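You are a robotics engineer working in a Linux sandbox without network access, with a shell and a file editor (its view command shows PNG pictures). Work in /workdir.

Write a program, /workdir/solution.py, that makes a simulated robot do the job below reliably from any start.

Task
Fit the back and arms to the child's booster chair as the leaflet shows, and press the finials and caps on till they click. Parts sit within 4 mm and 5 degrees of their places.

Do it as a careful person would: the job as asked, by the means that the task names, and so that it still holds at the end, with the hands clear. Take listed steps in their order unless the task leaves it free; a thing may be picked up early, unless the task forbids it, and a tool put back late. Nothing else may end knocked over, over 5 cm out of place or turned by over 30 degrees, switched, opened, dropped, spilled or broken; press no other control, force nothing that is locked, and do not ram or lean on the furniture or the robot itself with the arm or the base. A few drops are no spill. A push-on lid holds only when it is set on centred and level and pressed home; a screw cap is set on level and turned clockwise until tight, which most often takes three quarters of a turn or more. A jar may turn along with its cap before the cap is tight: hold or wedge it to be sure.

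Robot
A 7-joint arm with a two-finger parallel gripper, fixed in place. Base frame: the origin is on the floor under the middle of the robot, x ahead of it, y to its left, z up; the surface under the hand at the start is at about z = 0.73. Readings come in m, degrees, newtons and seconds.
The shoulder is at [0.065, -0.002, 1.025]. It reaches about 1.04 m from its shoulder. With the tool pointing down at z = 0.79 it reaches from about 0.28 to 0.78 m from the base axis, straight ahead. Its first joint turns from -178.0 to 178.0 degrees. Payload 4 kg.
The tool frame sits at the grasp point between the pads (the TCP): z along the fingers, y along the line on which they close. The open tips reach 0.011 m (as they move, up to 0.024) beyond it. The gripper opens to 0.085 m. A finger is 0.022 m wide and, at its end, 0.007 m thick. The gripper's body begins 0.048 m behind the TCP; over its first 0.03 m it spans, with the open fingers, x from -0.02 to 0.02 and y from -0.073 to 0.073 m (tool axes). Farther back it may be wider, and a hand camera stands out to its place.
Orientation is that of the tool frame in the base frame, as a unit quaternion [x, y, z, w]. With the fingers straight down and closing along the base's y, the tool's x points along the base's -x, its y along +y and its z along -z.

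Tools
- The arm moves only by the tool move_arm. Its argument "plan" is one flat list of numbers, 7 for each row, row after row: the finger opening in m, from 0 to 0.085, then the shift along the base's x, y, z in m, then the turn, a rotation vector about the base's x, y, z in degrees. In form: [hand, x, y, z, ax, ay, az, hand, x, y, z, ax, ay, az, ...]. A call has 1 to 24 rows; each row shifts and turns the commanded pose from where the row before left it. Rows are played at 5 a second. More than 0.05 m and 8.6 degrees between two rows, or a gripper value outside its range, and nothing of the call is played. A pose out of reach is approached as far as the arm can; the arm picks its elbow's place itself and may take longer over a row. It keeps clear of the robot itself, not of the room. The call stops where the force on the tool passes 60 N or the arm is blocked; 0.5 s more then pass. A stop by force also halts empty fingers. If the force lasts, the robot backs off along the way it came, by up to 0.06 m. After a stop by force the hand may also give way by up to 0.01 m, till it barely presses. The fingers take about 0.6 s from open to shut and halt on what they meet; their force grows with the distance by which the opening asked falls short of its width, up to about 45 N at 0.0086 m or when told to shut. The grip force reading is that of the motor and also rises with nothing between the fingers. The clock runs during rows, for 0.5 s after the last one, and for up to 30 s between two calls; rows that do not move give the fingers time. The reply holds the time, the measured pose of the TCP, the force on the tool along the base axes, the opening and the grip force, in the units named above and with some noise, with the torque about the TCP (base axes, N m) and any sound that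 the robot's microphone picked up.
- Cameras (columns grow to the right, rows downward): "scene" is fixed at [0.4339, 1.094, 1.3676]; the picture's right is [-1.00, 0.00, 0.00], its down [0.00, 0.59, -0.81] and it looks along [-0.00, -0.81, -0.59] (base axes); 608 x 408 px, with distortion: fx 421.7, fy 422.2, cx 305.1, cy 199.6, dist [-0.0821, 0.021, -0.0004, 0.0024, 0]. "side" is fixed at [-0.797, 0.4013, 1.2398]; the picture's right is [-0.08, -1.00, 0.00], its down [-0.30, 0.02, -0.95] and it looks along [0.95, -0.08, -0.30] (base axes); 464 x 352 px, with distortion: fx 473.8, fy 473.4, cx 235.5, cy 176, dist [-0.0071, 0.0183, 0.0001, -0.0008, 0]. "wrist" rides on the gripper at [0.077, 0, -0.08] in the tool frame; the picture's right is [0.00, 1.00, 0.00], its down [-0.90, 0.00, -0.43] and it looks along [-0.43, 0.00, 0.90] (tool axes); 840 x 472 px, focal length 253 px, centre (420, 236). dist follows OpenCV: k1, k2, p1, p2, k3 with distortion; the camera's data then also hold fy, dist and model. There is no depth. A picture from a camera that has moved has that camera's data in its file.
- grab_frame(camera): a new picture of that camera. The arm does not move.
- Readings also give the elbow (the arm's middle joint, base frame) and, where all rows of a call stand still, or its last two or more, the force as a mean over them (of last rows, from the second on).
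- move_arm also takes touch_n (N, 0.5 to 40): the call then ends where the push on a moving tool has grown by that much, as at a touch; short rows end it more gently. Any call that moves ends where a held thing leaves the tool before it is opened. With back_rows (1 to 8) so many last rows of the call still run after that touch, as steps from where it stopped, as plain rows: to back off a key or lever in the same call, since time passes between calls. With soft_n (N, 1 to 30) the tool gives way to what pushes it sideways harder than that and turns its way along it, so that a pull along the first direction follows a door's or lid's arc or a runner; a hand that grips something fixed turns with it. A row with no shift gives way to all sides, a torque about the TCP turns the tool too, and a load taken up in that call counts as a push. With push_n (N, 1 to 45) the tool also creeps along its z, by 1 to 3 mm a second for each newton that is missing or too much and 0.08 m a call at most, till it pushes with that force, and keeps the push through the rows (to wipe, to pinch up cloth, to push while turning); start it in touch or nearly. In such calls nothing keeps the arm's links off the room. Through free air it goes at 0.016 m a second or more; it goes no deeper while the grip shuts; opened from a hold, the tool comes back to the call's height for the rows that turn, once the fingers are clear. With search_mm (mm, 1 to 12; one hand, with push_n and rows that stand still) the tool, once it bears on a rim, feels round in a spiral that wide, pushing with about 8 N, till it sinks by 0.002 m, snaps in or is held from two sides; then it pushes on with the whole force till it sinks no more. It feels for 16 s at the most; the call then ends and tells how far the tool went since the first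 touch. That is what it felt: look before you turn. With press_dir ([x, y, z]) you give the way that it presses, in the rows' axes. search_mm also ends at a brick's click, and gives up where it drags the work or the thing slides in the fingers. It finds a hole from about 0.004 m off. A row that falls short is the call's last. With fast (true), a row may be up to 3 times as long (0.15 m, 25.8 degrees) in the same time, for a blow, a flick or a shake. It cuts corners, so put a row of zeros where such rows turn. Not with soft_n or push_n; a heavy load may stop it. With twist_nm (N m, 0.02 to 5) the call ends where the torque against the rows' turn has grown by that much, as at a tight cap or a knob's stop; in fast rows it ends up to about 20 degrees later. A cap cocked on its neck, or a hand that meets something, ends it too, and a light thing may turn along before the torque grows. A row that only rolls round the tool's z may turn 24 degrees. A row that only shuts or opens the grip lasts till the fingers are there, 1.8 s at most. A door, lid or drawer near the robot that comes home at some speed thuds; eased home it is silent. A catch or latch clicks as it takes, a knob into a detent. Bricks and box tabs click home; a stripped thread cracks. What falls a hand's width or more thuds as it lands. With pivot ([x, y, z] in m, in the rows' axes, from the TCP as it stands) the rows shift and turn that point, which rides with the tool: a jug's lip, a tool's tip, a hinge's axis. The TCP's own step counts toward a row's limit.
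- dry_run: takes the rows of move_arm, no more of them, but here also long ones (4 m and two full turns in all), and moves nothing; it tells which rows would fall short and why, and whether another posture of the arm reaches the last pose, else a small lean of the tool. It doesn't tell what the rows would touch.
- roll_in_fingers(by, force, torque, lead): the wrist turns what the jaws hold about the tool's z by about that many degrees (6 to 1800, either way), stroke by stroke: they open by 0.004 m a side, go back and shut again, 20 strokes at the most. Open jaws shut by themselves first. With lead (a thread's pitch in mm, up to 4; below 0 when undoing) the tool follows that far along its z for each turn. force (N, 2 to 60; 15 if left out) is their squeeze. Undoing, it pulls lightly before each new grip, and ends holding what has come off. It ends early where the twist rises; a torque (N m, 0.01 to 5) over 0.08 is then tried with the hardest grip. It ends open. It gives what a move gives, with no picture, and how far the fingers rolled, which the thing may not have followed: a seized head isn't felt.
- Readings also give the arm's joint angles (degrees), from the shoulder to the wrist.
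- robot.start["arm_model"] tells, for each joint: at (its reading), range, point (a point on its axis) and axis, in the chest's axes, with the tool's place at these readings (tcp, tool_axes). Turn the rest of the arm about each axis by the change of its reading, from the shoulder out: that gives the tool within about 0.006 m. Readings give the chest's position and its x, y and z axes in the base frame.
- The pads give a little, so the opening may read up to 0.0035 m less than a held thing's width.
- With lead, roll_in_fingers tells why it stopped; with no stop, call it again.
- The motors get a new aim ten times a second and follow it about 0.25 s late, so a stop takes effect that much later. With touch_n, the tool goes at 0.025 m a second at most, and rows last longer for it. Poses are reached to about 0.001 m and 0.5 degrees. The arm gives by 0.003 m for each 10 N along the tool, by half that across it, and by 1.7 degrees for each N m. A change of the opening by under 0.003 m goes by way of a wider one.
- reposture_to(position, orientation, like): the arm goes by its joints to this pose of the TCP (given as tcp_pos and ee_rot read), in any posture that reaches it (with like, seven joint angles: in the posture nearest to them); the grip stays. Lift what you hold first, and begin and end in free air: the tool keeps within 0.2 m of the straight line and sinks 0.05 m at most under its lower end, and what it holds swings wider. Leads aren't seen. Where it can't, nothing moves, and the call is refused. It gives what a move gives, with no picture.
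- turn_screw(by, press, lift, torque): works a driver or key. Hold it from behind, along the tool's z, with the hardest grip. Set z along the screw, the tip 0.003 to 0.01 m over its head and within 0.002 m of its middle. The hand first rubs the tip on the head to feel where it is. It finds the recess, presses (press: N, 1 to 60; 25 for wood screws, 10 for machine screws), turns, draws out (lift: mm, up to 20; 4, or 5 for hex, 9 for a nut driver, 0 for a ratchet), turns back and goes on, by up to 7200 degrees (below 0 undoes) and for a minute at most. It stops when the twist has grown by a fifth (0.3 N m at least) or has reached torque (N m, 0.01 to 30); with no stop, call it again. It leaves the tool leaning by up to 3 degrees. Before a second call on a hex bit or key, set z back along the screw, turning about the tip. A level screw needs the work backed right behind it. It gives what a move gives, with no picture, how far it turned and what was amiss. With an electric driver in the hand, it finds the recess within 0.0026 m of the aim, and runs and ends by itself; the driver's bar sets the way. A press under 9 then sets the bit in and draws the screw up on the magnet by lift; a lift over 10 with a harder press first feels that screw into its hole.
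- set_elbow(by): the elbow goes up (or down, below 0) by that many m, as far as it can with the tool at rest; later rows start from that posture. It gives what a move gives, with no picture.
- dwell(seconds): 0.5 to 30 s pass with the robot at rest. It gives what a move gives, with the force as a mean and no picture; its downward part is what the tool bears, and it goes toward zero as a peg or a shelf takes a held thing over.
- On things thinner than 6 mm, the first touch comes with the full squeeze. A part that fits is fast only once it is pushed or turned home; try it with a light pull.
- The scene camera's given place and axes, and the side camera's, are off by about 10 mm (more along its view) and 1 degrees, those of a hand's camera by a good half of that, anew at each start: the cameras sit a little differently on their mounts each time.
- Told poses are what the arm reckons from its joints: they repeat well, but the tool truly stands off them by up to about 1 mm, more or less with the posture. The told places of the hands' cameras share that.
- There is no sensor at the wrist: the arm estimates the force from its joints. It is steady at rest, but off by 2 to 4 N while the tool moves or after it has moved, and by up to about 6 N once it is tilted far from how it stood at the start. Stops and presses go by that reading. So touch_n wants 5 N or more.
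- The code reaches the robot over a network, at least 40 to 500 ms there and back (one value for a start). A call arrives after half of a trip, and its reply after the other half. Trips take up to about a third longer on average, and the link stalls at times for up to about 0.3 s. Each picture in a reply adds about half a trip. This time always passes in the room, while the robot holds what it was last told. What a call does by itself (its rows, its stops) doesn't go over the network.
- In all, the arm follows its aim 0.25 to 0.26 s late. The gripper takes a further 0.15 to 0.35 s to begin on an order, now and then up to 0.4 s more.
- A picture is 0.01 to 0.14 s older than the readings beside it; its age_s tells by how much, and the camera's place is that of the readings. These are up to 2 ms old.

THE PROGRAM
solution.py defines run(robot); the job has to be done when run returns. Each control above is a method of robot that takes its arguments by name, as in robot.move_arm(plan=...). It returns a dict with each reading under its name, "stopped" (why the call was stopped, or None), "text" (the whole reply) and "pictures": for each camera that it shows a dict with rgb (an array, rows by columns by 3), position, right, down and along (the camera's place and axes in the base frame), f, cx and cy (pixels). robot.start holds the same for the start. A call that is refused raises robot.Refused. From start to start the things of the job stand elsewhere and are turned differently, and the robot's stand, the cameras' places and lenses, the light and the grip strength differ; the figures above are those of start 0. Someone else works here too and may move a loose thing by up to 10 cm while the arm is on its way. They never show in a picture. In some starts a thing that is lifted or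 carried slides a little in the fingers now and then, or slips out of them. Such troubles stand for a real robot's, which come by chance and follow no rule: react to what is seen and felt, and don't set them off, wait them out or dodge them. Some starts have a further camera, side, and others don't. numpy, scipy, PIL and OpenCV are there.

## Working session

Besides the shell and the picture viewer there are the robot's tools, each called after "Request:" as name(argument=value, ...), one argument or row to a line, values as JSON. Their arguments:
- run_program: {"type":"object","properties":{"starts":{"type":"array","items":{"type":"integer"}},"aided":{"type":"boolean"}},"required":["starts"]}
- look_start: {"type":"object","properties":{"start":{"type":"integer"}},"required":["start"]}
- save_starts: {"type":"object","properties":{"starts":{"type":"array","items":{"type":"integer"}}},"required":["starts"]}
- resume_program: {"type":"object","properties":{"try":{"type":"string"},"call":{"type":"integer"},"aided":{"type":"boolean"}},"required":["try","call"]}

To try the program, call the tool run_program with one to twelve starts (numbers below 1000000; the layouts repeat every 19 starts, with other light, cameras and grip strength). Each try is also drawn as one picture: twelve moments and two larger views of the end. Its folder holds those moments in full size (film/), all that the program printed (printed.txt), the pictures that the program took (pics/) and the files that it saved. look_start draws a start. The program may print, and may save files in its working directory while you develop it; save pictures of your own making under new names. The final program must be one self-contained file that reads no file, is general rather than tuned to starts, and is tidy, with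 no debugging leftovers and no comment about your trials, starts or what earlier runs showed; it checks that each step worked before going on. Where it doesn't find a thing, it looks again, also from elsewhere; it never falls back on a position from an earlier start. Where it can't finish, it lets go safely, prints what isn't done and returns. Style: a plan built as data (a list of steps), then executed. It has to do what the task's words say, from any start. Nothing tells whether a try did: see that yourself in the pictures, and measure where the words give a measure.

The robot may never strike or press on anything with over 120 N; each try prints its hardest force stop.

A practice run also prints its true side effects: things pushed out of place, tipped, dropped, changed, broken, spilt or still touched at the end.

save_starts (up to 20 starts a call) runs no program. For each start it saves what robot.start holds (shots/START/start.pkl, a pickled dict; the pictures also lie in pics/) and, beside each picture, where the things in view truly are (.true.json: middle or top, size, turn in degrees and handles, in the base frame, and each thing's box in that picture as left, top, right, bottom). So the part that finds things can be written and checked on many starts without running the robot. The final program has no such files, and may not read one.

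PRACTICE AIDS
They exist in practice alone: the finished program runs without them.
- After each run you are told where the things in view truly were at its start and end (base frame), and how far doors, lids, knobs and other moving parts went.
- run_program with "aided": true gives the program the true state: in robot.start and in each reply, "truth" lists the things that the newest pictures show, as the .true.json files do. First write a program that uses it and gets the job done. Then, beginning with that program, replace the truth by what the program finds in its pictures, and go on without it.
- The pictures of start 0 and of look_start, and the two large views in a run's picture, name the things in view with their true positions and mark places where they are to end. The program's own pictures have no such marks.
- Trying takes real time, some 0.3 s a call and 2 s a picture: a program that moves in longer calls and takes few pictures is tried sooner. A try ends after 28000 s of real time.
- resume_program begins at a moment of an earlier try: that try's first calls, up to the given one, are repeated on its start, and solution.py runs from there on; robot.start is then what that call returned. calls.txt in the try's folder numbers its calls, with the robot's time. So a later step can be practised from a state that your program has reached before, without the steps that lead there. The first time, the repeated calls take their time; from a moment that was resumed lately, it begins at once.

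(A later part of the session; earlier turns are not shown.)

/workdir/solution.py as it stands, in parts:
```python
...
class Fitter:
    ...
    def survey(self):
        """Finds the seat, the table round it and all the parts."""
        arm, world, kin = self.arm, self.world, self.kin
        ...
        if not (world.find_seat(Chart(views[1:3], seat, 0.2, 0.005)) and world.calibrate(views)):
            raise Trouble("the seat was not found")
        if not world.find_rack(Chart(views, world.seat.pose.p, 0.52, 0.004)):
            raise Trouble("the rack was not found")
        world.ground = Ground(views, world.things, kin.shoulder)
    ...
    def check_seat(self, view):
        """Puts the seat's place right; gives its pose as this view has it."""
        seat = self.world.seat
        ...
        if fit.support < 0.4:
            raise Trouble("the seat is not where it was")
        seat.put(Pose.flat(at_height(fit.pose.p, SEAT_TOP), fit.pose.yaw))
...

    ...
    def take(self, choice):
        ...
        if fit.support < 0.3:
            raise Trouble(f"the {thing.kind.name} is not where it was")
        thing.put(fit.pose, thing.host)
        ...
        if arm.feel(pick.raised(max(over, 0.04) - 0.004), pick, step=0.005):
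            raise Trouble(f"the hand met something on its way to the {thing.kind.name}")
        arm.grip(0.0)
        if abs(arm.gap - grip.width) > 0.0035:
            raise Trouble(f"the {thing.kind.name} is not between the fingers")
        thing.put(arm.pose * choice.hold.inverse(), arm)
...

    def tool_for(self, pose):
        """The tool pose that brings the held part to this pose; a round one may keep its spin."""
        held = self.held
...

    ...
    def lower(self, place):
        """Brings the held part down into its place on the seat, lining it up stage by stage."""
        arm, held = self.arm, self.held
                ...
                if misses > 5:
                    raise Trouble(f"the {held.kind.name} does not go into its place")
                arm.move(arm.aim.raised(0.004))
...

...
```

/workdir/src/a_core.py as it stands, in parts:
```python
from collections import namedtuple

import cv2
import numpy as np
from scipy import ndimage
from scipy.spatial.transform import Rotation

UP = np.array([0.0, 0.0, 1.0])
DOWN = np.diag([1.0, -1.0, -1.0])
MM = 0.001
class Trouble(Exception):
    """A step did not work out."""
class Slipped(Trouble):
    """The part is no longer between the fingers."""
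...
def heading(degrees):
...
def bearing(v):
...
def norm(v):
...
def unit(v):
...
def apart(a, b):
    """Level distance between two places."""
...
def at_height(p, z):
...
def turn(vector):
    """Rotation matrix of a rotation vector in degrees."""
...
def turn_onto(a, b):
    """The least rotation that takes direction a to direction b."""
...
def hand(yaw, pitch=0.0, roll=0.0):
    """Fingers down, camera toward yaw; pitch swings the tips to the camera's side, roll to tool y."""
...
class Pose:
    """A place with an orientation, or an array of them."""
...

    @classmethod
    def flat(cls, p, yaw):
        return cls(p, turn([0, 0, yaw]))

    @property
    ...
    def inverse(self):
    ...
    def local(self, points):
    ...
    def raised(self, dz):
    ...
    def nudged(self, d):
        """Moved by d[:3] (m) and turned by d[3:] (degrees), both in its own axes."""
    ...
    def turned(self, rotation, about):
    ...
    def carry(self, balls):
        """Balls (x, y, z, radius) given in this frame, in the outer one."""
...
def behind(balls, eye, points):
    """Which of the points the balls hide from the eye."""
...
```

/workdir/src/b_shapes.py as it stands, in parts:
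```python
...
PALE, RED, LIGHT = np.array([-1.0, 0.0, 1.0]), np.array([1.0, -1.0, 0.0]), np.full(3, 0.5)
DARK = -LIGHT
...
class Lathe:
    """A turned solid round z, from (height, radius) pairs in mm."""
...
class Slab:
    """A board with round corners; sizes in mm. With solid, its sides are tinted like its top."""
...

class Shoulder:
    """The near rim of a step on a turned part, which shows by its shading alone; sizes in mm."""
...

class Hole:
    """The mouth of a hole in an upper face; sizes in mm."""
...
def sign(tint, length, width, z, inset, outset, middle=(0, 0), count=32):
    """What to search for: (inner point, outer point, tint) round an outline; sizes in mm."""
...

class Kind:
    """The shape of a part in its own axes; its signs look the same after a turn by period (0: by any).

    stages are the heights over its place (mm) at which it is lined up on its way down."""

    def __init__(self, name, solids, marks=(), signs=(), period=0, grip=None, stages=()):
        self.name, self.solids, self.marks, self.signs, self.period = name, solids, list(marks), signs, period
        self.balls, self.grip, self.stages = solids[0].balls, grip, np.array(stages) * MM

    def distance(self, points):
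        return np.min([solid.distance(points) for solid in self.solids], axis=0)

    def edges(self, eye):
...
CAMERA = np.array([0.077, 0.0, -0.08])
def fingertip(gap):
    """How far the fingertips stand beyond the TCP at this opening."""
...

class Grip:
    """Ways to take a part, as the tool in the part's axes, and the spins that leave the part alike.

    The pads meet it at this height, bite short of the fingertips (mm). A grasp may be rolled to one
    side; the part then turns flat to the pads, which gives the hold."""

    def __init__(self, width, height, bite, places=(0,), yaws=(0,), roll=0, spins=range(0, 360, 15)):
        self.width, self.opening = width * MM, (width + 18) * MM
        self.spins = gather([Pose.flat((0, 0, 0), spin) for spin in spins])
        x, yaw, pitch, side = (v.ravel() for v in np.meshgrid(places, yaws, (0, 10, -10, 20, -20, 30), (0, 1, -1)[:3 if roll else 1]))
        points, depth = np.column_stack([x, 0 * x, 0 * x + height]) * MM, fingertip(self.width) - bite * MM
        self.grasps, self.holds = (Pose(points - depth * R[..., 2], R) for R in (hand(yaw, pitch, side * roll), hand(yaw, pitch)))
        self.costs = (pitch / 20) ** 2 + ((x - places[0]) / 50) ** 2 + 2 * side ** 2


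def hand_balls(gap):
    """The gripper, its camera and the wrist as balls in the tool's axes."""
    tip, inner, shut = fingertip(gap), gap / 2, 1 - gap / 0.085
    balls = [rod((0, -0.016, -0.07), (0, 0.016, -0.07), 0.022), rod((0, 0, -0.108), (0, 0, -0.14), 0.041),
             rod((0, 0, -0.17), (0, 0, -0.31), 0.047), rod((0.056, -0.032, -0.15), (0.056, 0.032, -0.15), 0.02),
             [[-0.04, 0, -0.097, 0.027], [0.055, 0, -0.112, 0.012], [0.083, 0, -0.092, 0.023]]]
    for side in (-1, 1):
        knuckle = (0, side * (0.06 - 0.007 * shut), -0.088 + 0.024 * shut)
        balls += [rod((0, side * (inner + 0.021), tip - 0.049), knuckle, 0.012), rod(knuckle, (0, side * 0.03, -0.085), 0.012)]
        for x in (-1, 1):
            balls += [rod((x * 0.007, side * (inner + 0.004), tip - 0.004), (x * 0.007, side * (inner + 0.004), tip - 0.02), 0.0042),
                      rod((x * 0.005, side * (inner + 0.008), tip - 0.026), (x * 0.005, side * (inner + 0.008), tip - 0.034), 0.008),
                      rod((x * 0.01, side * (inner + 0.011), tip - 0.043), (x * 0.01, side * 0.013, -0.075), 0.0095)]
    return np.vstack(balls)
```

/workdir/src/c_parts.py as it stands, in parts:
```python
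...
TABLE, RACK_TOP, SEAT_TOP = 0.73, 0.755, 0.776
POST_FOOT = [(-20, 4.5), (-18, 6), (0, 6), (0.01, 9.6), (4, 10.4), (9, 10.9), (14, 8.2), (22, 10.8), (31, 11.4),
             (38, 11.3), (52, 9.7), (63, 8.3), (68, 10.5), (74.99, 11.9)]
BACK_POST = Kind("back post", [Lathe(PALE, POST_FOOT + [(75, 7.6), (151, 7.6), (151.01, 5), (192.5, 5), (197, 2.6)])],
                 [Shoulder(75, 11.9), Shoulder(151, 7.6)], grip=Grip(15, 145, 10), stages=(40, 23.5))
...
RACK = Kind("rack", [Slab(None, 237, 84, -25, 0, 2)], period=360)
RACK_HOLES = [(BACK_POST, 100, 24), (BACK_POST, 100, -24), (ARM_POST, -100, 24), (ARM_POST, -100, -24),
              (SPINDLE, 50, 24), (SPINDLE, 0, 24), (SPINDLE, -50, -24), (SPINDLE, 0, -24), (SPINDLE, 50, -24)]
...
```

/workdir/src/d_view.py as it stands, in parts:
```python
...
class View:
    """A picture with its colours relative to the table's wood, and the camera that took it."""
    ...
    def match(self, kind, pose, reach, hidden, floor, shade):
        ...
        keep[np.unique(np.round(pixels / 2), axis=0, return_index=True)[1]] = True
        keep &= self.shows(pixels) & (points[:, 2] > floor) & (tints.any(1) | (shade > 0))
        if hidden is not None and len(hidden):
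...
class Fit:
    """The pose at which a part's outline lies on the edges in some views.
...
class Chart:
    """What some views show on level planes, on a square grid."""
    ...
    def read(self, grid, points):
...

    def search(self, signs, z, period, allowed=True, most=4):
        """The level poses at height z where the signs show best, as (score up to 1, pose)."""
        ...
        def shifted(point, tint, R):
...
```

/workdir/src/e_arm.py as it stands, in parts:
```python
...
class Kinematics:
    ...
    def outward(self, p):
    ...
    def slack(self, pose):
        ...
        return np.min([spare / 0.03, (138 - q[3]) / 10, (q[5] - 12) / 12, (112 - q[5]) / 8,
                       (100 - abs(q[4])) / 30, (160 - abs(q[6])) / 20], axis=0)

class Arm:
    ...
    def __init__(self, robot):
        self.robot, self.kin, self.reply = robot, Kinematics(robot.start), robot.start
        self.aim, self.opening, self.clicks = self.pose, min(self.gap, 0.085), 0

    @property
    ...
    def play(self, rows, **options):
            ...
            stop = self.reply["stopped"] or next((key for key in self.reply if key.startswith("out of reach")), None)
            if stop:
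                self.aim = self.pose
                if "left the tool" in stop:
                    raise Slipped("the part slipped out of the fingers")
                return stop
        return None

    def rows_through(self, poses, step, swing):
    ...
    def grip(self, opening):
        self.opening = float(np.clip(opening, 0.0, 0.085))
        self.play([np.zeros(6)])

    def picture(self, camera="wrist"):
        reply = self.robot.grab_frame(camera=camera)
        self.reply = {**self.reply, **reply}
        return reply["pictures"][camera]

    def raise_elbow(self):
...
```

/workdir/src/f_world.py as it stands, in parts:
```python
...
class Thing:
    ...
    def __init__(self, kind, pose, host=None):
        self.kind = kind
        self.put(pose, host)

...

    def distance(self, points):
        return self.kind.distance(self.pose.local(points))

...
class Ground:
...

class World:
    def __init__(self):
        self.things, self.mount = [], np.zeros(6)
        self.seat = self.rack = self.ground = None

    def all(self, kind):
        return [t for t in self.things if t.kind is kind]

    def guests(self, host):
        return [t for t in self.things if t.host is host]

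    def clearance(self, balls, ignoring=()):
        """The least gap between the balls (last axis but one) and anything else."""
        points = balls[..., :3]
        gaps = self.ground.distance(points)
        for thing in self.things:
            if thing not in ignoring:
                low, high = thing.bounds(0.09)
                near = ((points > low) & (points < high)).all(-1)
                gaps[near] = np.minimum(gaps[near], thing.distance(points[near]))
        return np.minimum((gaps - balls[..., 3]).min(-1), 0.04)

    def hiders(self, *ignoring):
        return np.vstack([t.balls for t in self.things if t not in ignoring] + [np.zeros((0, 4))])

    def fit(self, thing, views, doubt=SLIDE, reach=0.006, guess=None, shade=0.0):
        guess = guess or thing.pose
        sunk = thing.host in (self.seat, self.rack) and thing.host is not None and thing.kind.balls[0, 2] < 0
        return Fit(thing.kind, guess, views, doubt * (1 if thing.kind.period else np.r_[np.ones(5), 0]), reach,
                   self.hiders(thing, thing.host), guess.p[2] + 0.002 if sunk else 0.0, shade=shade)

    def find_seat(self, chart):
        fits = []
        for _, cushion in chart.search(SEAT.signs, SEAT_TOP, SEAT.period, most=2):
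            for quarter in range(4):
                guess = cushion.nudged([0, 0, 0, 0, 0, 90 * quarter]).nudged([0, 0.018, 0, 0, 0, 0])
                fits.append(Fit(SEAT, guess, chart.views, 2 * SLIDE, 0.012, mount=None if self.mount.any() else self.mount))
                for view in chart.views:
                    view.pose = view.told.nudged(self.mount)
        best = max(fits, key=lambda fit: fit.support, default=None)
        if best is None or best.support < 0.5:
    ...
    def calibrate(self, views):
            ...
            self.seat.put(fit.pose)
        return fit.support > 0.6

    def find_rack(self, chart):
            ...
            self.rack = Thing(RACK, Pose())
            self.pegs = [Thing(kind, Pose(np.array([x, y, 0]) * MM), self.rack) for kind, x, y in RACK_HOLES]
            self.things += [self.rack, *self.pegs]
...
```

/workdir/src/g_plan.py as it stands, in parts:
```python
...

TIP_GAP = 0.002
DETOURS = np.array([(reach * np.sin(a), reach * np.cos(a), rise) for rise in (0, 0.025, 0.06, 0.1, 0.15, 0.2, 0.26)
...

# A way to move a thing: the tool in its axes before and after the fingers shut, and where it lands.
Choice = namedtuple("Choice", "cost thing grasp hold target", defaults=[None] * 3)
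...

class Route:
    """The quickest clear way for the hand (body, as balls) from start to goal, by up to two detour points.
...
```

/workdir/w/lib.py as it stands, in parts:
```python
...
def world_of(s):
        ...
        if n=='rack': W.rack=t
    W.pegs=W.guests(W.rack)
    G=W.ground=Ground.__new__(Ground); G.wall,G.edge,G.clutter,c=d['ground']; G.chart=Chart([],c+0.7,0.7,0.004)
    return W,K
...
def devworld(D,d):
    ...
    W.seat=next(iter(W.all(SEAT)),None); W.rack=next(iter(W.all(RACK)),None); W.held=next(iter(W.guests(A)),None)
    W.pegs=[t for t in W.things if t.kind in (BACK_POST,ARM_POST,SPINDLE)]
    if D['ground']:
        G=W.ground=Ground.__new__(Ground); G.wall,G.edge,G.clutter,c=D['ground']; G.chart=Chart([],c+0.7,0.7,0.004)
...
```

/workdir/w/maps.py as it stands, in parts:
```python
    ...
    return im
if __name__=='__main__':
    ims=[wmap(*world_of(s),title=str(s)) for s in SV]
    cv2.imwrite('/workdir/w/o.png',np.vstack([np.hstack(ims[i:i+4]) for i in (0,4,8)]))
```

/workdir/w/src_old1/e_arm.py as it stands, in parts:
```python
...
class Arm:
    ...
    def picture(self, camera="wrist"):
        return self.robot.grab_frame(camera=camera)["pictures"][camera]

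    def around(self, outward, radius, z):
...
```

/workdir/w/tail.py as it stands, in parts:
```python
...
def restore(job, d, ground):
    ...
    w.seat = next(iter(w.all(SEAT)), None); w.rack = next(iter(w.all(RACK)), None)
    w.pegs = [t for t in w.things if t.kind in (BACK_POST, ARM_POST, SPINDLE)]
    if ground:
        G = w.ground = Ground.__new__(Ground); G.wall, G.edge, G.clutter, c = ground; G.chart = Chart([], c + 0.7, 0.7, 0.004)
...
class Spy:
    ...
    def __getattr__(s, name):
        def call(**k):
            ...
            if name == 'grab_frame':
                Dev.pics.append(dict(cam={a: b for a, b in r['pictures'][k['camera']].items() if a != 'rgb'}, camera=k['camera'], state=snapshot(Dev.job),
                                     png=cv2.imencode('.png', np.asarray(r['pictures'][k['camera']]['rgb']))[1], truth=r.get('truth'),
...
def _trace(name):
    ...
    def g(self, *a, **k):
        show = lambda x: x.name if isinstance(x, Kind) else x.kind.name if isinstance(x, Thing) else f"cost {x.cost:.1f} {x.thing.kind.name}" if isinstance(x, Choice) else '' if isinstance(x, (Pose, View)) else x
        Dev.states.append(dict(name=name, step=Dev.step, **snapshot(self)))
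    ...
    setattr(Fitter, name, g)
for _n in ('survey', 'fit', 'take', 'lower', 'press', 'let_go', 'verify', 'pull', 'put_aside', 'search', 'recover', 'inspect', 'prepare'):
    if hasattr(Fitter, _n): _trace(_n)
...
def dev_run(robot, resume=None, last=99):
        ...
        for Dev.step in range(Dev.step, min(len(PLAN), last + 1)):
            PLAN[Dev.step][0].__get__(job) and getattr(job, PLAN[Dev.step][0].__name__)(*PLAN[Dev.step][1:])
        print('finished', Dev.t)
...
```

```bash
cd /workdir; rm -rf w/src_old2; cp -r src w/src_old2; python3 - <<'E'
import re
def sub(f,a,b,n=1):
    s=open(f).read(); assert s.count(a)>=1,(f,a); open(f,'w').write(s.replace(a,b) if n==0 else s.replace(a,b,n))
def cut(f,a,b,new):
    s=open(f).read(); i=s.index(a); j=s.index(b,i) if b else len(s); open(f,'w').write(s[:i]+new+s[j:])
sub('src/a_core.py','from collections import namedtuple\n','from collections import namedtuple\nfrom contextlib import contextmanager\n')
sub('src/a_core.py','from scipy import ndimage\n','')
sub('src/a_core.py','''    @classmethod
    def flat(cls, p, yaw):
        return cls(p, turn([0, 0, yaw]))
''','''    @classmethod
    def flat(cls, p, yaw):
        return cls(p, hand(np.asarray(yaw, float)) @ DOWN)
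''')
B='src/b_shapes.py'
cut(B,'class Shoulder:','class Hole:','')
cut(B,'class Kind:','    def distance(self, points):\n        return np.min([solid','''class Kind:
    """A part in its own axes: its shape, how it may lie and how it is handled.

    spins leave it alike; stages are the heights over its place (mm) at which it is lined up on its
    way down; shade is how much edges of any colour count when it is followed by eye."""

    def __init__(self, name, solids, marks=(), rests=(), grips=(), hooks=(), spins=range(0, 360, 15), stages=(), shade=0.0):
        self.name, self.solids, self.marks, self.rests, self.grips, self.hooks = name, solids, list(marks), rests, grips, hooks
        self.balls, self.round, self.shade = solids[0].balls, isinstance(solids[0], Lathe), shade
        self.spins, self.stages = Pose.flat(np.zeros((len(spins), 3)), spins), np.array(stages) * MM

''')
sub(B,'''class Kind:''','''# A way to lie on a level surface, and the signs by which it is found; they repeat after a turn by period.
Rest = namedtuple("Rest", "signs period pose", defaults=[Pose()])


class Kind:''')
cut(B,'class Grip:','def hand_balls','''class Grip:
    """Ways to take a part where it is this wide, as the tool in the part's axes; sizes in mm.

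    The pads meet it at this height and at one of the places along it, bite short of the fingertips.
    A rough grip only serves to move it elsewhere on the table."""

    def __init__(self, width, height, bite, pitches, places=(0,), yaws=(0,), rolls=(0,), rough=False):
        self.width, self.opening, self.rough = width * MM, (width + 18) * MM, rough
        x, *angles = (v.ravel() for v in np.meshgrid(places, yaws, pitches, rolls))
        self.depth, R = fingertip(self.width) - bite * MM, hand(*angles)
        self.grasps = Pose(np.column_stack([x, 0 * x, 0 * x + height]) * MM - self.depth * R[..., 2], R)
        self.costs = ((x - places[0]) / 50) ** 2


HOOK_OPENING = 0.07


def hooks(slab, depth, yaws):
    """Tool poses with both fingertips behind a side of the slab, depth (mm) below its top."""
    poses = []
    for yaw in yaws:
        for pitch in range(0, 45, 4):
            out = abs(heading(yaw)) @ slab.half + 0.008 + depth * MM * np.tan(np.radians(pitch))
            corner, R = slab.middle + out * heading(yaw) + (slab.half[2] - depth * MM) * UP, hand(yaw, pitch)
            poses.append(Pose(corner - R @ [-0.011, 0, fingertip(HOOK_OPENING)], R))
    return poses


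''')
C='src/c_parts.py'
cut(C,'BACK_POST = Kind','RACK_HOLES','''LEANS, ACROSS = (0, 10, -10, 20, -20, 30), (90, -90, 70, -70)


def lying(height, tilt=0.0):
    """A turned part on its side, its lower end toward x; height (mm) is that of its origin."""
    return Pose([0, 0, height * MM], turn([0, -90 - tilt, 0]))


def peg(name, profile, grip, waist, pose):
    shape = Lathe(PALE, profile)
    signs = [(pose([0, 0, z]), pose([0, side * (shape.radius(z) + 0.009), z]), 3 * PALE)
             for z in np.linspace(0, shape.z[-1] - 0.008, 12) for side in (-1, 1)]
    return Kind(name, [shape], rests=[Rest(signs, 360, pose)], stages=(40, 23.5),
                grips=[Grip(*grip, LEANS + (-30, -45, -60)), Grip(*waist, ACROSS, rough=True)])


def knob(name, shape, grip, tint):
    signs = sign(tint, grip[0], grip[0], grip[1], 7, 10, count=8)
    return Kind(name, [shape], rests=[Rest(signs, 0)], grips=[Grip(*grip, LEANS)], stages=(28, 16), shade=0.5)


BACK_POST = peg("back post", POST_FOOT + [(75, 7.6), (151, 7.6), (151.01, 5), (192.5, 5), (197, 2.6)],
                (15, 145, 10), (15, 95, 8), lying(11.1, -0.6))
ARM_POST = peg("arm post", POST_FOOT + [(75, 5), (95.6, 5), (99.6, 2.7)], (10, 87, 8), (22.6, 35, 8), lying(11.1, -0.6))
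SPINDLE = peg("spindle", [(-20, 3), (-18, 4), (0, 4.1), (18, 5.9), (30, 6.8), (55, 7.1), (70, 6.8), (110, 5.3), (145, 4.1),
                          (152, 4), (162.7, 1.8)], (9.2, 136, 10), (14, 58, 8), lying(8, 1))
FINIAL = knob("finial", Lathe(RED, [(0, 7.6), (2, 9.6), (5, 10.6), (10, 11.1), (14, 10.7), (17, 9.6), (19.5, 7.3), (21, 3.5)]),
              (22, 10, 7), 2.5 * RED)
CAP = knob("cap", Lathe(DARK, [(0, 10.4), (12, 10.5), (15, 9), (16.5, 4)]), (21, 9, 6), 1.8 * DARK)
BOARD = Slab(LIGHT, 195, 29.3, 0, 11.7, 9.4)
ARMREST = Kind("armrest", [BOARD], [Hole(81.7, 0, 12, 15.2), Hole(-68.1, 0, 12, 10.2)],
               [Rest(sign(3 * LIGHT, 195, 29, 12, 6, 6, count=40), 180)],
               [Grip(30, 6, 4, LEANS, (5, 20, -12, -30, -50), (0, 180)),
                Grip(30, 6, 4, LEANS + (40,), (50, 75, -75), (0, 180), rough=True)],
               hooks(BOARD, 10, (90, 270)), (0,), (138, 126, 85, 29), 0.5)
RAIL = Kind("crest rail", [Slab(RED, 248.5, 19, 1.2, 33.5, 5.7, solid=True)], [Hole(x, 0, 34, 9.7) for x in (-108, 108)],
            [Rest(sign(2.5 * RED, 249, 19, 24, 8, 16, count=40), 180)],
            [Grip(20, 22, 10, LEANS, (0, 25, -25, -50)), Grip(20, 22, 10, LEANS, (0, -50, -90), rolls=(0, 14, -14), rough=True)],
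            spins=(0, 180), stages=(62, 50, 16), shade=0.5)
PLANK, CUSHION = Slab(LIGHT, 258.4, 228.3, -46, -1, 16), Slab(PALE, 174.3, 168.3, 0, 10, 5, (0, -18.1), solid=True)
SEAT = Kind("seat", [PLANK, CUSHION],
            [Hole(36 * i, 92, 0, 15 if abs(i) == 3 else 12) for i in range(-3, 4)] + [Hole(x, -58, 0, 15) for x in (-108, 108)],
            [Rest(sign(2.5 * PALE, 172, 171, 8, 12, 12), 90)],
            hooks=hooks(CUSHION, 8.5, range(0, 360, 90)) + hooks(PLANK, 32, range(0, 360, 90)))
RACK = Kind("rack", [Slab(None, 237, 84, -25, 0, 2)])

# The parts in the leaflet's order, each with its place in the seat's axes.
CHAIR = [(kind, Pose.flat(np.array([x, y, z]) * MM, yaw)) for kind, row, y, z, yaw in [
    (BACK_POST, (-108, 108), 92, 0, 0), (ARM_POST, (-108, 108), -58, 0, 0), (ARMREST, (-108, 108), 10.2, 75, 90),
    (SPINDLE, (0, -36, 36, -72, 72), 92, 0, 0), (RAIL, (0,), 92, 151, 0),
    (FINIAL, (-108, 108), 92, 185, 0), (CAP, (-108, 108), -58, 87, 0)] for x in row]
PEGS, KNOBS = (BACK_POST, ARM_POST, SPINDLE), (FINIAL, CAP)
''')
D='src/d_view.py'
sub(D,"& (points[:, 2] > floor) & (tints.any(1) | (shade > 0))","& (points[:, 2] > floor)")
A='src/e_arm.py'
sub(A,'''        self.aim, self.opening, self.clicks = self.pose, min(self.gap, 0.085), 0
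''','''        self.aim, self.opening, self.clicks, self.laden = self.pose, min(self.gap, 0.085), 0, False
''')
sub(A,'''            if stop:
                self.aim = self.pose
                if "left the tool" in stop:
                    raise Slipped("the part slipped out of the fingers")
                return stop
''','''            if stop:
                self.aim = self.pose
            if self.laden and self.gap < 0.003:
                raise Slipped("the part slipped out of the fingers")
            if stop:
                return stop
''')
sub(A,'''        self.opening = float(np.clip(opening, 0.0, 0.085))
''','''        self.opening, self.laden = float(opening), False
''')
sub(A,'''        reply = self.robot.grab_frame(camera=camera)
        self.reply = {**self.reply, **reply}
        return reply["pictures"][camera]
''','''        return self.robot.grab_frame(camera=camera)["pictures"][camera]
''')
sub(A,"(160 - abs(q[6])) / 20]","(174 - abs(q[6])) / 15]")
W='src/f_world.py'
cut(W,'class World:',None,'''class World:
    def __init__(self):
        self.things, self.mount = [], np.zeros(6)
        self.seat = self.rack = self.ground = None

    def all(self, kind):
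        return [t for t in self.things if t.kind is kind]

    def guests(self, host):
        return [t for t in self.things if t.host is host]

    def spare(self, kind=None):
        """The parts that are still to be fitted."""
        return [t for t in self.things if t.kind.grips and not t.fitted and kind in (None, t.kind)]

    def standing_at(self, pose):
        return next((t for t in self.things if t.kind.grips and norm(t.pose.p - pose.p) < 0.008), None)

    @contextmanager
    def imagining(self, things):
        self.things += things
        try:
            yield
        finally:
            self.things = [t for t in self.things if t not in things]

    def gaps(self, balls, gaps, ignoring):
        points = balls[..., :3]
        for thing in self.things:
            if thing not in ignoring:
                low, high = thing.bounds(0.09)
                near = ((points > low) & (points < high)).all(-1)
                gaps[near] = np.minimum(gaps[near], thing.distance(points[near]))
        return np.minimum((gaps - balls[..., 3]).min(-1), 0.04)

    def clearance(self, balls, ignoring=()):
        """The least gap between the balls (last axis but one) and anything else."""
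        return self.gaps(balls, self.ground.distance(balls[..., :3]), ignoring)

    def room(self, balls, ignoring=()):
        """The same for balls that lie on the table, with its edge counted in."""
        return self.gaps(balls, self.ground.inland(balls[..., :3]), ignoring)

    def floor(self, points):
        """The height of the table, the rack or the seat under these places."""
        heights = np.full(points.shape[:-1], TABLE)
        for thing, slab in ((self.rack, RACK.solids[0]), (self.seat, PLANK), (self.seat, CUSHION)):
            over = (abs(thing.pose.local(points) - slab.middle)[..., :2] < slab.half[:2] + 0.002).all(-1)
            heights[over] = thing.pose.p[2] + slab.middle[2] + slab.half[2] + 0.001
        return heights

    def hiders(self, *ignoring):
        return np.vstack([t.balls for t in self.things if t not in ignoring] + [np.zeros((0, 4))])

    def fit(self, thing, views, doubt=SLIDE, reach=0.006, guess=None, shade=0.0):
        guess = guess or thing.pose
        sunk = thing.kind in PEGS and thing.host is not None
        return Fit(thing.kind, guess, views, doubt * np.r_[np.ones(5), not thing.kind.round], reach,
                   self.hiders(thing, thing.host), guess.p[2] + 0.002 if sunk else 0.0, shade=shade)

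    def find_seat(self, chart):
        fits = []
        for _, cushion in chart.search(*SEAT.rests[0][:2], SEAT_TOP, most=2):
            for quarter in range(4):
                guess = cushion.nudged([0, 0, 0, 0, 0, 90 * quarter]).nudged([0, 0.018, 0, 0, 0, 0])
                fits.append(Fit(SEAT, guess, chart.views, 2 * SLIDE, 0.012, mount=None if self.mount.any() else self.mount))
                for view in chart.views:
                    view.pose = view.told.nudged(self.mount)
        best = max(fits, key=lambda fit: fit.support, default=None)
        if best is None or best.support < 0.5:
            return False
        if self.seat is None:
            self.seat = Thing(SEAT, best.pose)
            self.things.append(self.seat)
        self.seat.put(best.pose)
        return True

    def calibrate(self, views):
        """Puts the wrist camera's place right, so that all views agree on the seat."""
        for reach in (0.015, 0.005):
            fit = Fit(SEAT, self.seat.pose, views, 2 * SLIDE, reach, mount=self.mount)
            self.mount = fit.mount
            self.seat.put(fit.pose)
        return fit.support > 0.6

    def find_rack(self, chart):
        """Finds the rack by the pegs that still stand in it."""
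        if self.rack is None:
            self.rack = Thing(RACK, Pose())
            self.things += [self.rack] + [Thing(kind, place, self.rack) for kind, place in RACK_HOLES]
        before = self.rack.pose
        signs = rack_signs([self.standing_at(before * place) for _, place in RACK_HOLES])
        for _, guess in chart.search(signs, 360, RACK_TOP, self.seat.distance(chart.points(RACK_TOP)) > 0.03, 3):
            self.rack.put(guess)
            if self.fit_rack(chart.views, 0.008) > 0.4 and self.fit_rack(chart.views, 0.004) > 0.5:
                return True
        self.rack.put(before)
        return False

    def fit_rack(self, views, reach):
        pegs = self.guests(self.rack)
        fits = [self.fit(peg, views, reach=reach) for peg in pegs]
        weights = np.array([fit.support for fit in fits]) ** 2 + 1e-6
        known, seen = (np.array([complex(*item.pose.p[:2]) for item in items]) for items in (pegs, fits))
        a, b = np.average(known, weights=weights), np.average(seen, weights=weights)
        angle = np.angle(np.sum(weights * (seen - b) * np.conj(known - a)) + 1e-4, deg=True)
        pose = self.rack.pose.turned(turn([0, 0, angle]), np.array([a.real, a.imag, 0]))
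        self.rack.put(pose.shifted([(b - a).real, (b - a).imag, 0]))
        return np.mean([fit.support for fit in fits])

    def find_loose(self, kind, chart, z=TABLE):
        """The best place for one more part of this kind, lying as it should; None if there is none."""
        places, fits = chart.points(z + 0.012), []
        allowed = np.min([t.distance(places) for t in self.things], axis=0) > 0.008
        allowed &= self.ground.chart.read(self.ground.edge, places) > -0.004
        rest = kind.rests[0]
        for score, guess in chart.search(rest.signs, rest.period, z, allowed, 6):
            for yaw in (0, 180)[:2 if kind is ARMREST else 1]:
                thing = Thing(kind, guess.nudged([0, 0, 0, 0, 0, yaw]))
                fit = self.fit(thing, chart.views, reach=0.003, guess=self.fit(thing, chart.views, reach=0.009).pose)
                if fit.support > 0.65 and score > 0.45:
                    fits.append((fit.support + score / 2, fit.pose))
        return max(fits, key=lambda f: f[0])[1] if fits else None

    def missing(self):
        kinds = [kind for kind, _ in CHAIR]
        return [kind for kind in (RAIL, ARMREST, FINIAL, CAP, *PEGS) for _ in range(kinds.count(kind) - len(self.all(kind)))]

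    def take_stock(self, views):
        """Checks all that may have moved against these views, and looks for the parts that are missing."""
        chart = Chart(views, self.seat.pose.p, 0.52, 0.004)
        fit = self.fit(self.seat, views, 2 * SLIDE, 0.008)
        if fit.support > 0.6:
            self.seat.put(fit.pose)
        elif not self.find_seat(chart):
            raise Trouble("the seat was not found")
        if self.guests(self.rack) and self.fit_rack(views, 0.004) < 0.5:
            self.find_rack(chart)
        for thing in self.spare():
            if thing.host is None:
                fit = self.fit(thing, views, reach=0.004)
                if fit.support > 0.6:
                    thing.put(fit.pose)
                elif fit.count > 30:
                    self.things.remove(thing)
        for kind in self.missing():
            pose = kind not in PEGS and self.find_loose(kind, chart)
            if pose:
                self.things.append(Thing(kind, pose))


''')
sub(W,"        self.kind = kind\n","        self.kind, self.fitted = kind, False\n")
sub(D,"def search(self, signs, z, period,","def search(self, signs, period, z,")
cut(C,'RACK_HOLES =',None,'''RACK_HOLES = [(kind, Pose([x * MM, y * MM, 0])) for kind, x, y in [
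    (BACK_POST, 100, 24), (BACK_POST, 100, -24), (ARM_POST, -100, 24), (ARM_POST, -100, -24),
    (SPINDLE, 50, 24), (SPINDLE, 0, 24), (SPINDLE, -50, -24), (SPINDLE, 0, -24), (SPINDLE, 50, -24)]]


def rack_signs(filled):
    """Pale pegs at the holes that are filled, dark mouths at the others, on a greenish board."""
    signs = sign(-8 * RED, 237, 84, 0, 8, 12, count=12)
    for (_, place), full in zip(RACK_HOLES, filled):
        if full:
            signs += [s for z in (24, 56) for s in sign(3 * PALE, 10, 10, z, 5, 17, place.p[:2] / MM, 3)]
        else:
            signs += sign(2 * DARK, 10, 10, 0, 5, 9, place.p[:2] / MM, 4)
    return signs


''')
G='src/g_plan.py'
cut(G,'TIP_GAP =','DETOURS','TIP_GAP = 0.0015\n')
cut(G,'# A way to move a thing','class Route','''# A way to move a thing: by which grip, with the tool where in its axes, and where it lands.
Choice = namedtuple("Choice", "cost thing grip grasp target", defaults=[None] * 4)
NO_WAY = Choice(np.inf)


def cheapest(choices):
    return min(choices, key=lambda choice: choice.cost, default=NO_WAY)


class Planner:
    def __init__(self, world, kin):
        self.world, self.kin = world, kin

    def strain(self, poses, rise):
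        """How awkward these tool poses are for the arm, also when raised; infinite if out of reach."""
        slack = np.minimum(self.kin.slack(poses), self.kin.slack(poses.raised(rise)))
        strain = 3 * (1 - np.minimum(slack, 1)) ** 2 + (self.kin.joints(poses)[6] / 130) ** 2 + 9 * (1 + poses.R[..., 2, 2])
        return np.where(slack > 0, strain, np.inf)

    def cost(self, poses, opening, rise, ignoring=(), wanted=True):
        """The strain, and how tight it is for the open hand on its way down to these poses."""
        cost, body = np.where(wanted, self.strain(poses, rise), np.inf), hand_balls(opening)
        body, fine = body[body[:, 2] < fingertip(opening) - 0.01], np.isfinite(cost)
        if fine.any():
            gaps = np.min([self.world.clearance(poses[fine].raised(dz).carry(body), ignoring) for dz in (0, 0.02, 0.045)], 0)
            cost[fine] += np.where(gaps > 0.002, (np.maximum(0.01 - gaps, 0) / 0.003) ** 2, np.inf)
        return cost

    def over_floor(self, poses, grip):
        """These tool poses, lifted till the fingertips clear what is under them."""
        tips = [[x, y, fingertip(grip.width), 0] for x in (-0.011, 0.011) for y in np.array([-0.5, 0.5]) * (grip.opening + 0.01)]
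        tips = poses.carry(np.array(tips))[..., :3]
        lift = np.maximum((self.world.floor(tips) + TIP_GAP - tips[..., 2]).max(-1), 0)
        return poses.shifted(lift[..., None] * (UP - poses.R[..., 2, 1:2] * poses.R[..., 1]))

    def picks(self, thing, rough=False):
        """The ways to take the thing as it lies: for each grip, their costs and the tool in the thing's axes."""
        picks = []
        for grip in thing.kind.grips:
            if rough or not grip.rough:
                aimed = thing.pose * thing.kind.spins[None] * grip.grasps[:, None]
                poses, slope = self.over_floor(aimed, grip), abs(aimed.R[..., 2, :])
                bite = slope @ [0.011, -grip.width / 2, fingertip(grip.width) - grip.depth] - (poses.p - aimed.p)[..., 2]
                costs = self.cost(poses, grip.opening, 0.05, wanted=(bite > 0.002) & (slope[..., 1] < 0.27))
                costs += grip.costs[:, None] + 40 * slope[..., 1] ** 2
                ways = np.nonzero(costs.min(1) < np.inf)[0]
                best = ways, costs[ways].argmin(1)
                picks += [(grip, costs[best], thing.pose.inverse() * poses[best])] * bool(len(ways))
        return picks

    def choose(self, thing, picks, target, rise):
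        """The best of the picks for setting the thing down at the target."""
        choices, spins, foot = [], thing.kind.spins, target(thing.kind.balls[:8, :3]) + 0.022 * UP
        hiders = self.world.hiders(thing, self.world.seat) + [0, 0, 0, 0.002]
        for grip, costs, grasps in picks:
            poses = target * spins[None] * grasps[:, None]
            lifted = self.over_floor(poses, grip)
            level = (abs(poses.R[..., 2, 1]) < 0.27) & (norm(lifted.p - poses.p) < 0.006)
            costs = costs[:, None] + self.cost(lifted, grip.opening, rise, [thing], level) + 40 * poses.R[..., 2, 1] ** 2
            for at in zip(*np.nonzero(costs < costs.min() + 4)):
                costs[at] += 4 * behind(hiders, poses[at](CAMERA), foot).mean()
            way, spin = np.unravel_index(costs.argmin(), costs.shape)
            choices.append(Choice(costs.min(), thing, grip, grasps[way], target * spins[spin]))
        return cheapest(choices)

    def direct(self, thing, target):
        """The best way to bring the thing straight to its place on the chair."""
        return self.choose(thing, self.picks(thing), target, thing.kind.stages[0])

    def free_spots(self, thing, rest):
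        """Poses with room round them at which the thing may lie, the handiest first."""
        yaws = (0,) if thing.kind.round and rest.pose.lean < 1 else range(0, 360, 30)
        side, radius, yaw = (v.ravel() for v in np.meshgrid(np.arange(-60, 61, 3), np.arange(0.38, 0.69, 0.025), yaws))
        side = side + self.kin.outward(self.world.seat.pose.p)
        middle = rest.pose(thing.kind.balls[:, :3].mean(0)) * [1, 1, 0]
        spots = Pose.flat(at_height(self.kin.shoulder, TABLE) + radius[:, None] * heading(side), side + yaw)
        poses = spots * rest.pose.shifted(-middle)
        room = self.world.room(poses.carry(thing.kind.balls), [thing])
        costs = apart(spots.p, thing.balls[:, :3].mean(0)) / 0.1 + (0.04 - room) / 0.005 + abs(radius - 0.55) / 0.1
        order = [i for i in np.argsort(costs) if room[i] > 0.012]
        while order:
            yield poses[order[0]]
            order = [i for i in order if apart(spots.p[i], spots.p[order[0]]) > 0.05 or yaw[i] != yaw[order[0]]]

    def parking(self, thing, picks, target):
        """The best way to set the thing down on the table so that it can go on from there to the target."""
        choices, before = [], (thing.pose, thing.host)
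        for rest in thing.kind.rests[:bool(picks)]:
            for _, spot in zip(range(60), self.free_spots(thing, rest)):
                choice = self.choose(thing, picks, spot, 0.03)
                if choice.cost < np.inf:
                    thing.put(spot)
                    onward = self.direct(thing, target).cost
                    thing.put(*before)
                    choices.append(choice._replace(cost=choice.cost + min(onward, 40) + len(choices) / 4))
                    if len(choices) > 4 * cheapest(choices).cost - 8:
                        break
        return cheapest(choices)

    def pulling(self, thing, length):
        """The best way to hook the thing and draw it this far toward the robot, or as far as there is room."""
        choices, inward = [], unit((self.kin.shoulder - thing.pose.p) * [1, 1, 0])
        others = [t for t in self.world.things if t is thing or (thing.kind is SEAT and t.host is None and t.kind.grips)]
        outline = np.pad(thing.pose(thing.kind.solids[0].rim * [1, 1, 0]) * [1, 1, 0] + (TABLE + 0.008) * UP, ((0, 0), (0, 1)))
        for hook in thing.kind.hooks:
            tool = thing.pose * hook
            for swerve in (0, 8, -8, 16, -16):
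                way = -heading(bearing(tool.R[:, 0]) + swerve)
                if way @ inward > 0.6:
                    shifts = np.outer(np.arange(0, length / (way @ inward) + 0.005, 0.005), way)
                    costs = self.cost(tool.shifted(shifts) * Pose.flat(0 * shifts, 0 * shifts[:, 0]), HOOK_OPENING, 0.05, [thing])
                    room = self.world.gaps(outline + np.pad(shifts, ((0, 0), (0, 1)))[:, None], np.ones((len(shifts), len(outline))), others)
                    free = np.cumprod(np.isfinite(costs) & (room >= min(room[0], 0.006))).sum()
                    if free > 2 or free == len(shifts):
                        cost = costs[:free].max() + (swerve / 12) ** 2 + (len(shifts) - free) + 4 * (hook.p[2] < -0.01)
                        choices.append(Choice(cost, thing, None, hook, thing.pose.shifted(shifts[free - 1])))
        return cheapest(choices)

    def too_far(self):
        """How much nearer the seat has to be for the arm to reach all its places with ease."""
        seat = self.world.seat.pose
        for length in np.arange(0, 0.25, 0.005):
            nearer = seat.shifted(-length * heading(self.kin.outward(seat.p)))
            tools = [(nearer * place * kind.spins[None] * kind.grips[0].grasps[:, None], kind.stages[0]) for kind, place in CHAIR]
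            if all(self.kin.slack(poses.raised(rise))[poses.R[..., 2, 2] < -0.93].max() > 0.3 for poses, rise in tools):
                return length
        return 0.0


''')
E
cat > src/h_job.py <<'E'
# --------------------------------------------------------------------------- the work

IN_FINGERS = np.array([0.001, 0.001, 0.0004, 1.2, 2.5, 1.0])
SETTLED = np.array([0.004, 0.004, 0.0007, 0.15, 0.15, 2.0])
LEANING = np.array([0.0003, 0.0003, 0.0005, 1.0, 1.0, 0])

# Places to look from, as polar poses with the bearing counted from the seat's.
OVERVIEW = [(-20, 0.41, 1.08, 0, 15, 0), (-17, 0.55, 1.08, 0, 30, 0), (20, 0.55, 1.08, 0, 30, 0), (22, 0.41, 1.08, 0, 15, 0)]
LOOKOUTS = [OVERVIEW + [(0, 0.6, 1.05, -70, 0, 0)],
            [(side, 0.45, 1.03, 0, 0, 0) for side in (50, 25, 0, -20, -38)],
            [(side, 0.7, 1.06, 0, 25, 0) for side in (-22, -8, 8, 24, 40)]]

# Where to try next after a miss: offsets toward the camera and across (m).
PECKS = np.array([(0, 0), (0, 0), (-2, 0), (2, 0), (-1, 1.8), (1, -1.8), (1, 1.8), (-1, -1.8), (-4, 0), (4, 0),
                  (-3, 1.8), (3, -1.8), (3, 1.8), (-3, -1.8), (0, 3.6), (0, -3.6)]) * MM


class Fitter:
    def __init__(self, robot):
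        self.robot, self.arm, self.world = robot, Arm(robot), World()
        self.kin, self.planner = self.arm.kin, Planner(self.world, self.arm.kin)

    @property
    def held(self):
        return next(iter(self.world.guests(self.arm)), None)

    def look(self):
        return View(self.arm.picture(), self.world.mount, self.arm.pose, self.arm.gap)

    def travel(self, goal, opening=None):
        arm, held = self.arm, self.held
        arm.raise_elbow()
        opening = arm.opening if opening is None else opening
        body = [hand_balls(arm.gap), held.place.carry(held.kind.balls) if held else hand_balls(opening)]
        rows = Route(self.world, self.kin, arm.aim, goal, np.vstack(body), [held]).rows
        arm.opening = opening
        arm.move(*rows)

    # ---- finding things

    def survey(self):
        """Finds the seat, the table round it and all the parts."""
        arm, world, kin = self.arm, self.world, self.kin
        views = [View(picture, *((world.mount, arm.pose, arm.gap) if name == "wrist" else ()))
                 for name, picture in self.robot.start["pictures"].items()]
        found = []
        for view in views:
            chart = Chart([view], kin.shoulder, 0.95, 0.008)
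            found += chart.search(*SEAT.rests[0][:2], SEAT_TOP, abs(apart(chart.xy, kin.shoulder) - 0.65) < 0.3, 1)
        seat = max(found, key=lambda f: f[0])[1].p
        out, radius = kin.outward(seat), min(apart(seat, kin.shoulder) - 0.03, 0.61)
        arm.face(out)
        views = []
        arm.opening = 0.0
        for side, *polar in OVERVIEW + [(0, radius, 1.01, -70, 0, 0)]:
            arm.move(kin.pose([out + side, *polar]))
            views.append(self.look())
        if not (world.find_seat(Chart(views[1:3], seat, 0.2, 0.005)) and world.calibrate(views)):
            raise Trouble("the seat was not found")
        if not world.find_rack(Chart(views, world.seat.pose.p, 0.52, 0.004)):
            raise Trouble("the rack was not found")
        world.ground = Ground(views, world.things, kin.shoulder)
        self.travel(kin.pose([out, radius + 0.03, 0.91, 60, 0, 0]), 0.085)
        views.append(self.look())
        world.calibrate(views)
        world.take_stock(views)
        world.ground = Ground(views, world.things, kin.shoulder)
        if world.missing():
            self.search(LOOKOUTS[1:])

    def views_from(self, poses):
        """Pictures from those of the poses that the hand can get to."""
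        views = []
        for pose in poses:
            if self.kin.slack(pose) > 0 and self.world.clearance(pose.carry(hand_balls(0.0))) > 0.02:
                self.travel(pose, 0.0)
                views.append(self.look())
        return views

    def search(self, lookouts=LOOKOUTS):
        """Looks over the table again, from more places for as long as a part is missing."""
        for polars in lookouts:
            out = self.kin.outward(self.world.seat.pose.p)
            views = self.views_from(self.kin.pose(np.add(polars, [out, 0, 0, 0, 0, 0])))
            if views:
                self.world.take_stock(views)
            if not self.world.missing():
                return

    def check_seat(self, view):
        """Puts the seat's place right; gives its pose as this view has it."""
        seat = self.world.seat
        fit = self.world.fit(seat, [view], SETTLED, 0.005)
        if fit.support < 0.4:
            raise Trouble("the seat is not where it was")
        seat.put(Pose.flat(at_height(fit.pose.p, SEAT_TOP), fit.pose.yaw))
        return fit.pose

    # ---- taking and setting down

    def approach(self, thing, grasp, opening):
        """Brings the open hand over the thing, looks where it is now and comes down to the grasp."""
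        arm, world = self.arm, self.world
        tool = thing.pose * grasp
        over = max(thing.bounds()[1][2] + 0.012 + fingertip(opening) - tool.p[2], 0.04)
        self.travel(tool.raised(over), opening)
        view = self.look()
        if thing.host is world.rack:
            world.fit_rack([view], 0.004)
        fit = world.fit(thing, [view], LEANING if thing.host else SLIDE)
        if fit.support < 0.3:
            raise Trouble(f"the {thing.kind.name} is not where it was")
        thing.put(fit.pose, thing.host)
        tool = fit.pose * grasp
        if arm.feel(tool.raised(over - 0.004), tool, step=0.005) and arm.pose.p[2] > tool.p[2] + 0.003:
            raise Trouble(f"the hand met something on its way to the {thing.kind.name}")

    def take(self, choice):
        arm, thing = self.arm, choice.thing
        self.approach(thing, choice.grasp, choice.grip.opening)
        arm.grip(0.0)
        if abs(arm.gap - choice.grip.width) > 0.0035:
            raise Trouble(f"the {thing.kind.name} is not between the fingers")
        thing.put(arm.pose * choice.grasp.inverse(), arm)
        arm.laden = True
        arm.move(arm.aim.raised(0.04), step=0.014)

    def let_go(self, host=None):
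        arm, held = self.arm, self.held
        held.put(held.pose, host)
        arm.grip(arm.gap + 0.018)
        arm.move(arm.aim.raised(max(held.bounds()[1][2] + 0.008 + fingertip(arm.opening) - arm.aim.p[2], 0.03)), step=0.02)

    def set_down(self, choice):
        """Sets the held part down on the table."""
        tool = choice.target * self.held.place.inverse()
        self.travel(tool.raised(0.03))
        self.arm.feel(tool.raised(-0.003))
        thing = self.held
        self.let_go()
        thing.put(choice.target)

    def pull(self, choice):
        """Draws a thing over the table with two fingers hooked behind it."""
        arm, thing = self.arm, choice.thing
        shift = choice.target.p - thing.pose.p
        self.approach(thing, choice.grasp, HOOK_OPENING)
        start, slack = arm.aim, 0.008 * unit(shift)
        arm.feel(start.shifted(shift + slack), newtons=30.0, step=0.005)
        thing.put(thing.pose.shifted((arm.pose.p - start.p - slack) * [1, 1, 0]))
        arm.feel(arm.aim.shifted(0.004 * UP - slack), newtons=30.0)
        arm.move(arm.aim.raised(0.05), step=0.02)
        self.search()

    def rearrange(self, thing, target, ghosts=()):
        """Moves a part to where it is handier for its way to the target, and clear of the ghosts."""
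        picks = self.planner.picks(thing, rough=True)
        with self.world.imagining(list(ghosts)):
            choice = self.planner.parking(thing, picks, target)
        if choice.cost < np.inf:
            self.take(choice)
            self.set_down(choice)
        elif (choice := self.planner.pulling(thing, 0.1)).cost < np.inf:
            self.pull(choice)
        else:
            raise Trouble(f"there is no way to take the {thing.kind.name}")

    def draw_seat_near(self):
        """Pulls the seat within easy reach, after clearing its way."""
        world, seat = self.world, self.world.seat
        for _ in range(10):
            length = self.planner.too_far()
            if length == 0:
                return
            choice = self.planner.pulling(seat, length + 0.01)
            if choice.cost == np.inf:
                raise Trouble("the seat is too far away and cannot be pulled nearer")
            ghosts = [Thing(SEAT, Pose(p, seat.pose.R)) for p in np.linspace(seat.pose.p, choice.target.p, 3)[1:]]
            ghosts += [Thing(kind, choice.target * place) for kind, place in CHAIR if kind is not FINIAL and kind is not CAP]
            for thing in world.spare():
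                gaps = [(host.distance(thing.balls[:, :3]) - thing.balls[:, 3]).min() for host in (seat, *ghosts[:2])]
                if thing.host is None and min(gaps[1:]) < min(gaps[0] - 0.002, 0.015):
                    self.rearrange(thing, choice.target * next(place for kind, place in CHAIR if kind is thing.kind), ghosts)
                    break
            else:
                self.pull(choice)
        raise Trouble("the seat does not come nearer")

    def lay_out(self):
        """Moves the parts that the hand could not get at once the chair has grown beside them."""
        world, seat = self.world, self.world.seat
        for _ in range(10):
            for thing in [t for t in world.spare() if t.host is None]:
                first = [kind for kind, _ in CHAIR].index(thing.kind)
                ghosts = [Thing(kind, seat.pose * place) for kind, place in CHAIR[:first + thing.kind.round + 1]
                          if kind is not thing.kind]
                with world.imagining(ghosts):
                    handy = any(costs.min() < 9 for _, costs, _ in self.planner.picks(thing, rough=True))
                if not handy:
                    self.rearrange(thing, seat.pose * CHAIR[first][1], ghosts)
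                    break
            else:
                return

    # ---- fitting

    def tool_for(self, pose):
        """The tool pose that brings the held part to this pose; a round one may keep its spin."""
        held = self.held
        now = self.arm.aim * held.place
        R = turn_onto(now.R[:, 2], pose.R[:, 2]) @ now.R if held.kind.round else pose.R
        return Pose(pose.p, R) * held.place.inverse()

    def check_held(self, view, floor):
        """Puts right how the part sits in the fingers, in which it may have swung or slid down."""
        held, pads = self.held, self.arm.pose.nudged([0, 0, 0.016, 0, 0, 0])
        changes = [(0, 0), (0, 3), (0, -3), (0, 7), (0, -7)] + [(slide, 0) for slide in (10, 14, 18) if held.kind in PEGS]
        fits = [Fit(held.kind, held.pose.turned(turn(swing * pads.R[:, 1]), pads.p).raised(-slide * MM), [view],
                    IN_FINGERS * [1, 1, 3 if slide else 1, 1, 1, 1], 0.004, self.world.hiders(held), floor,
                    frame=pads, shade=held.kind.shade) for slide, swing in changes]
        fit = max(fits, key=lambda fit: fit.support + fit.ends + 0.35 * (fit is fits[0]))
        if fit.support > 0.25:
            held.put(fit.pose, self.arm)
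        return fit

    def lower(self, place):
        """Brings the held part down into its place on the seat, lining it up stage by stage."""
        arm, held = self.arm, self.held
        stages, stage, misses = [*held.kind.stages, -0.003], 0, 0
        while misses < len(PECKS):
            view = self.look()
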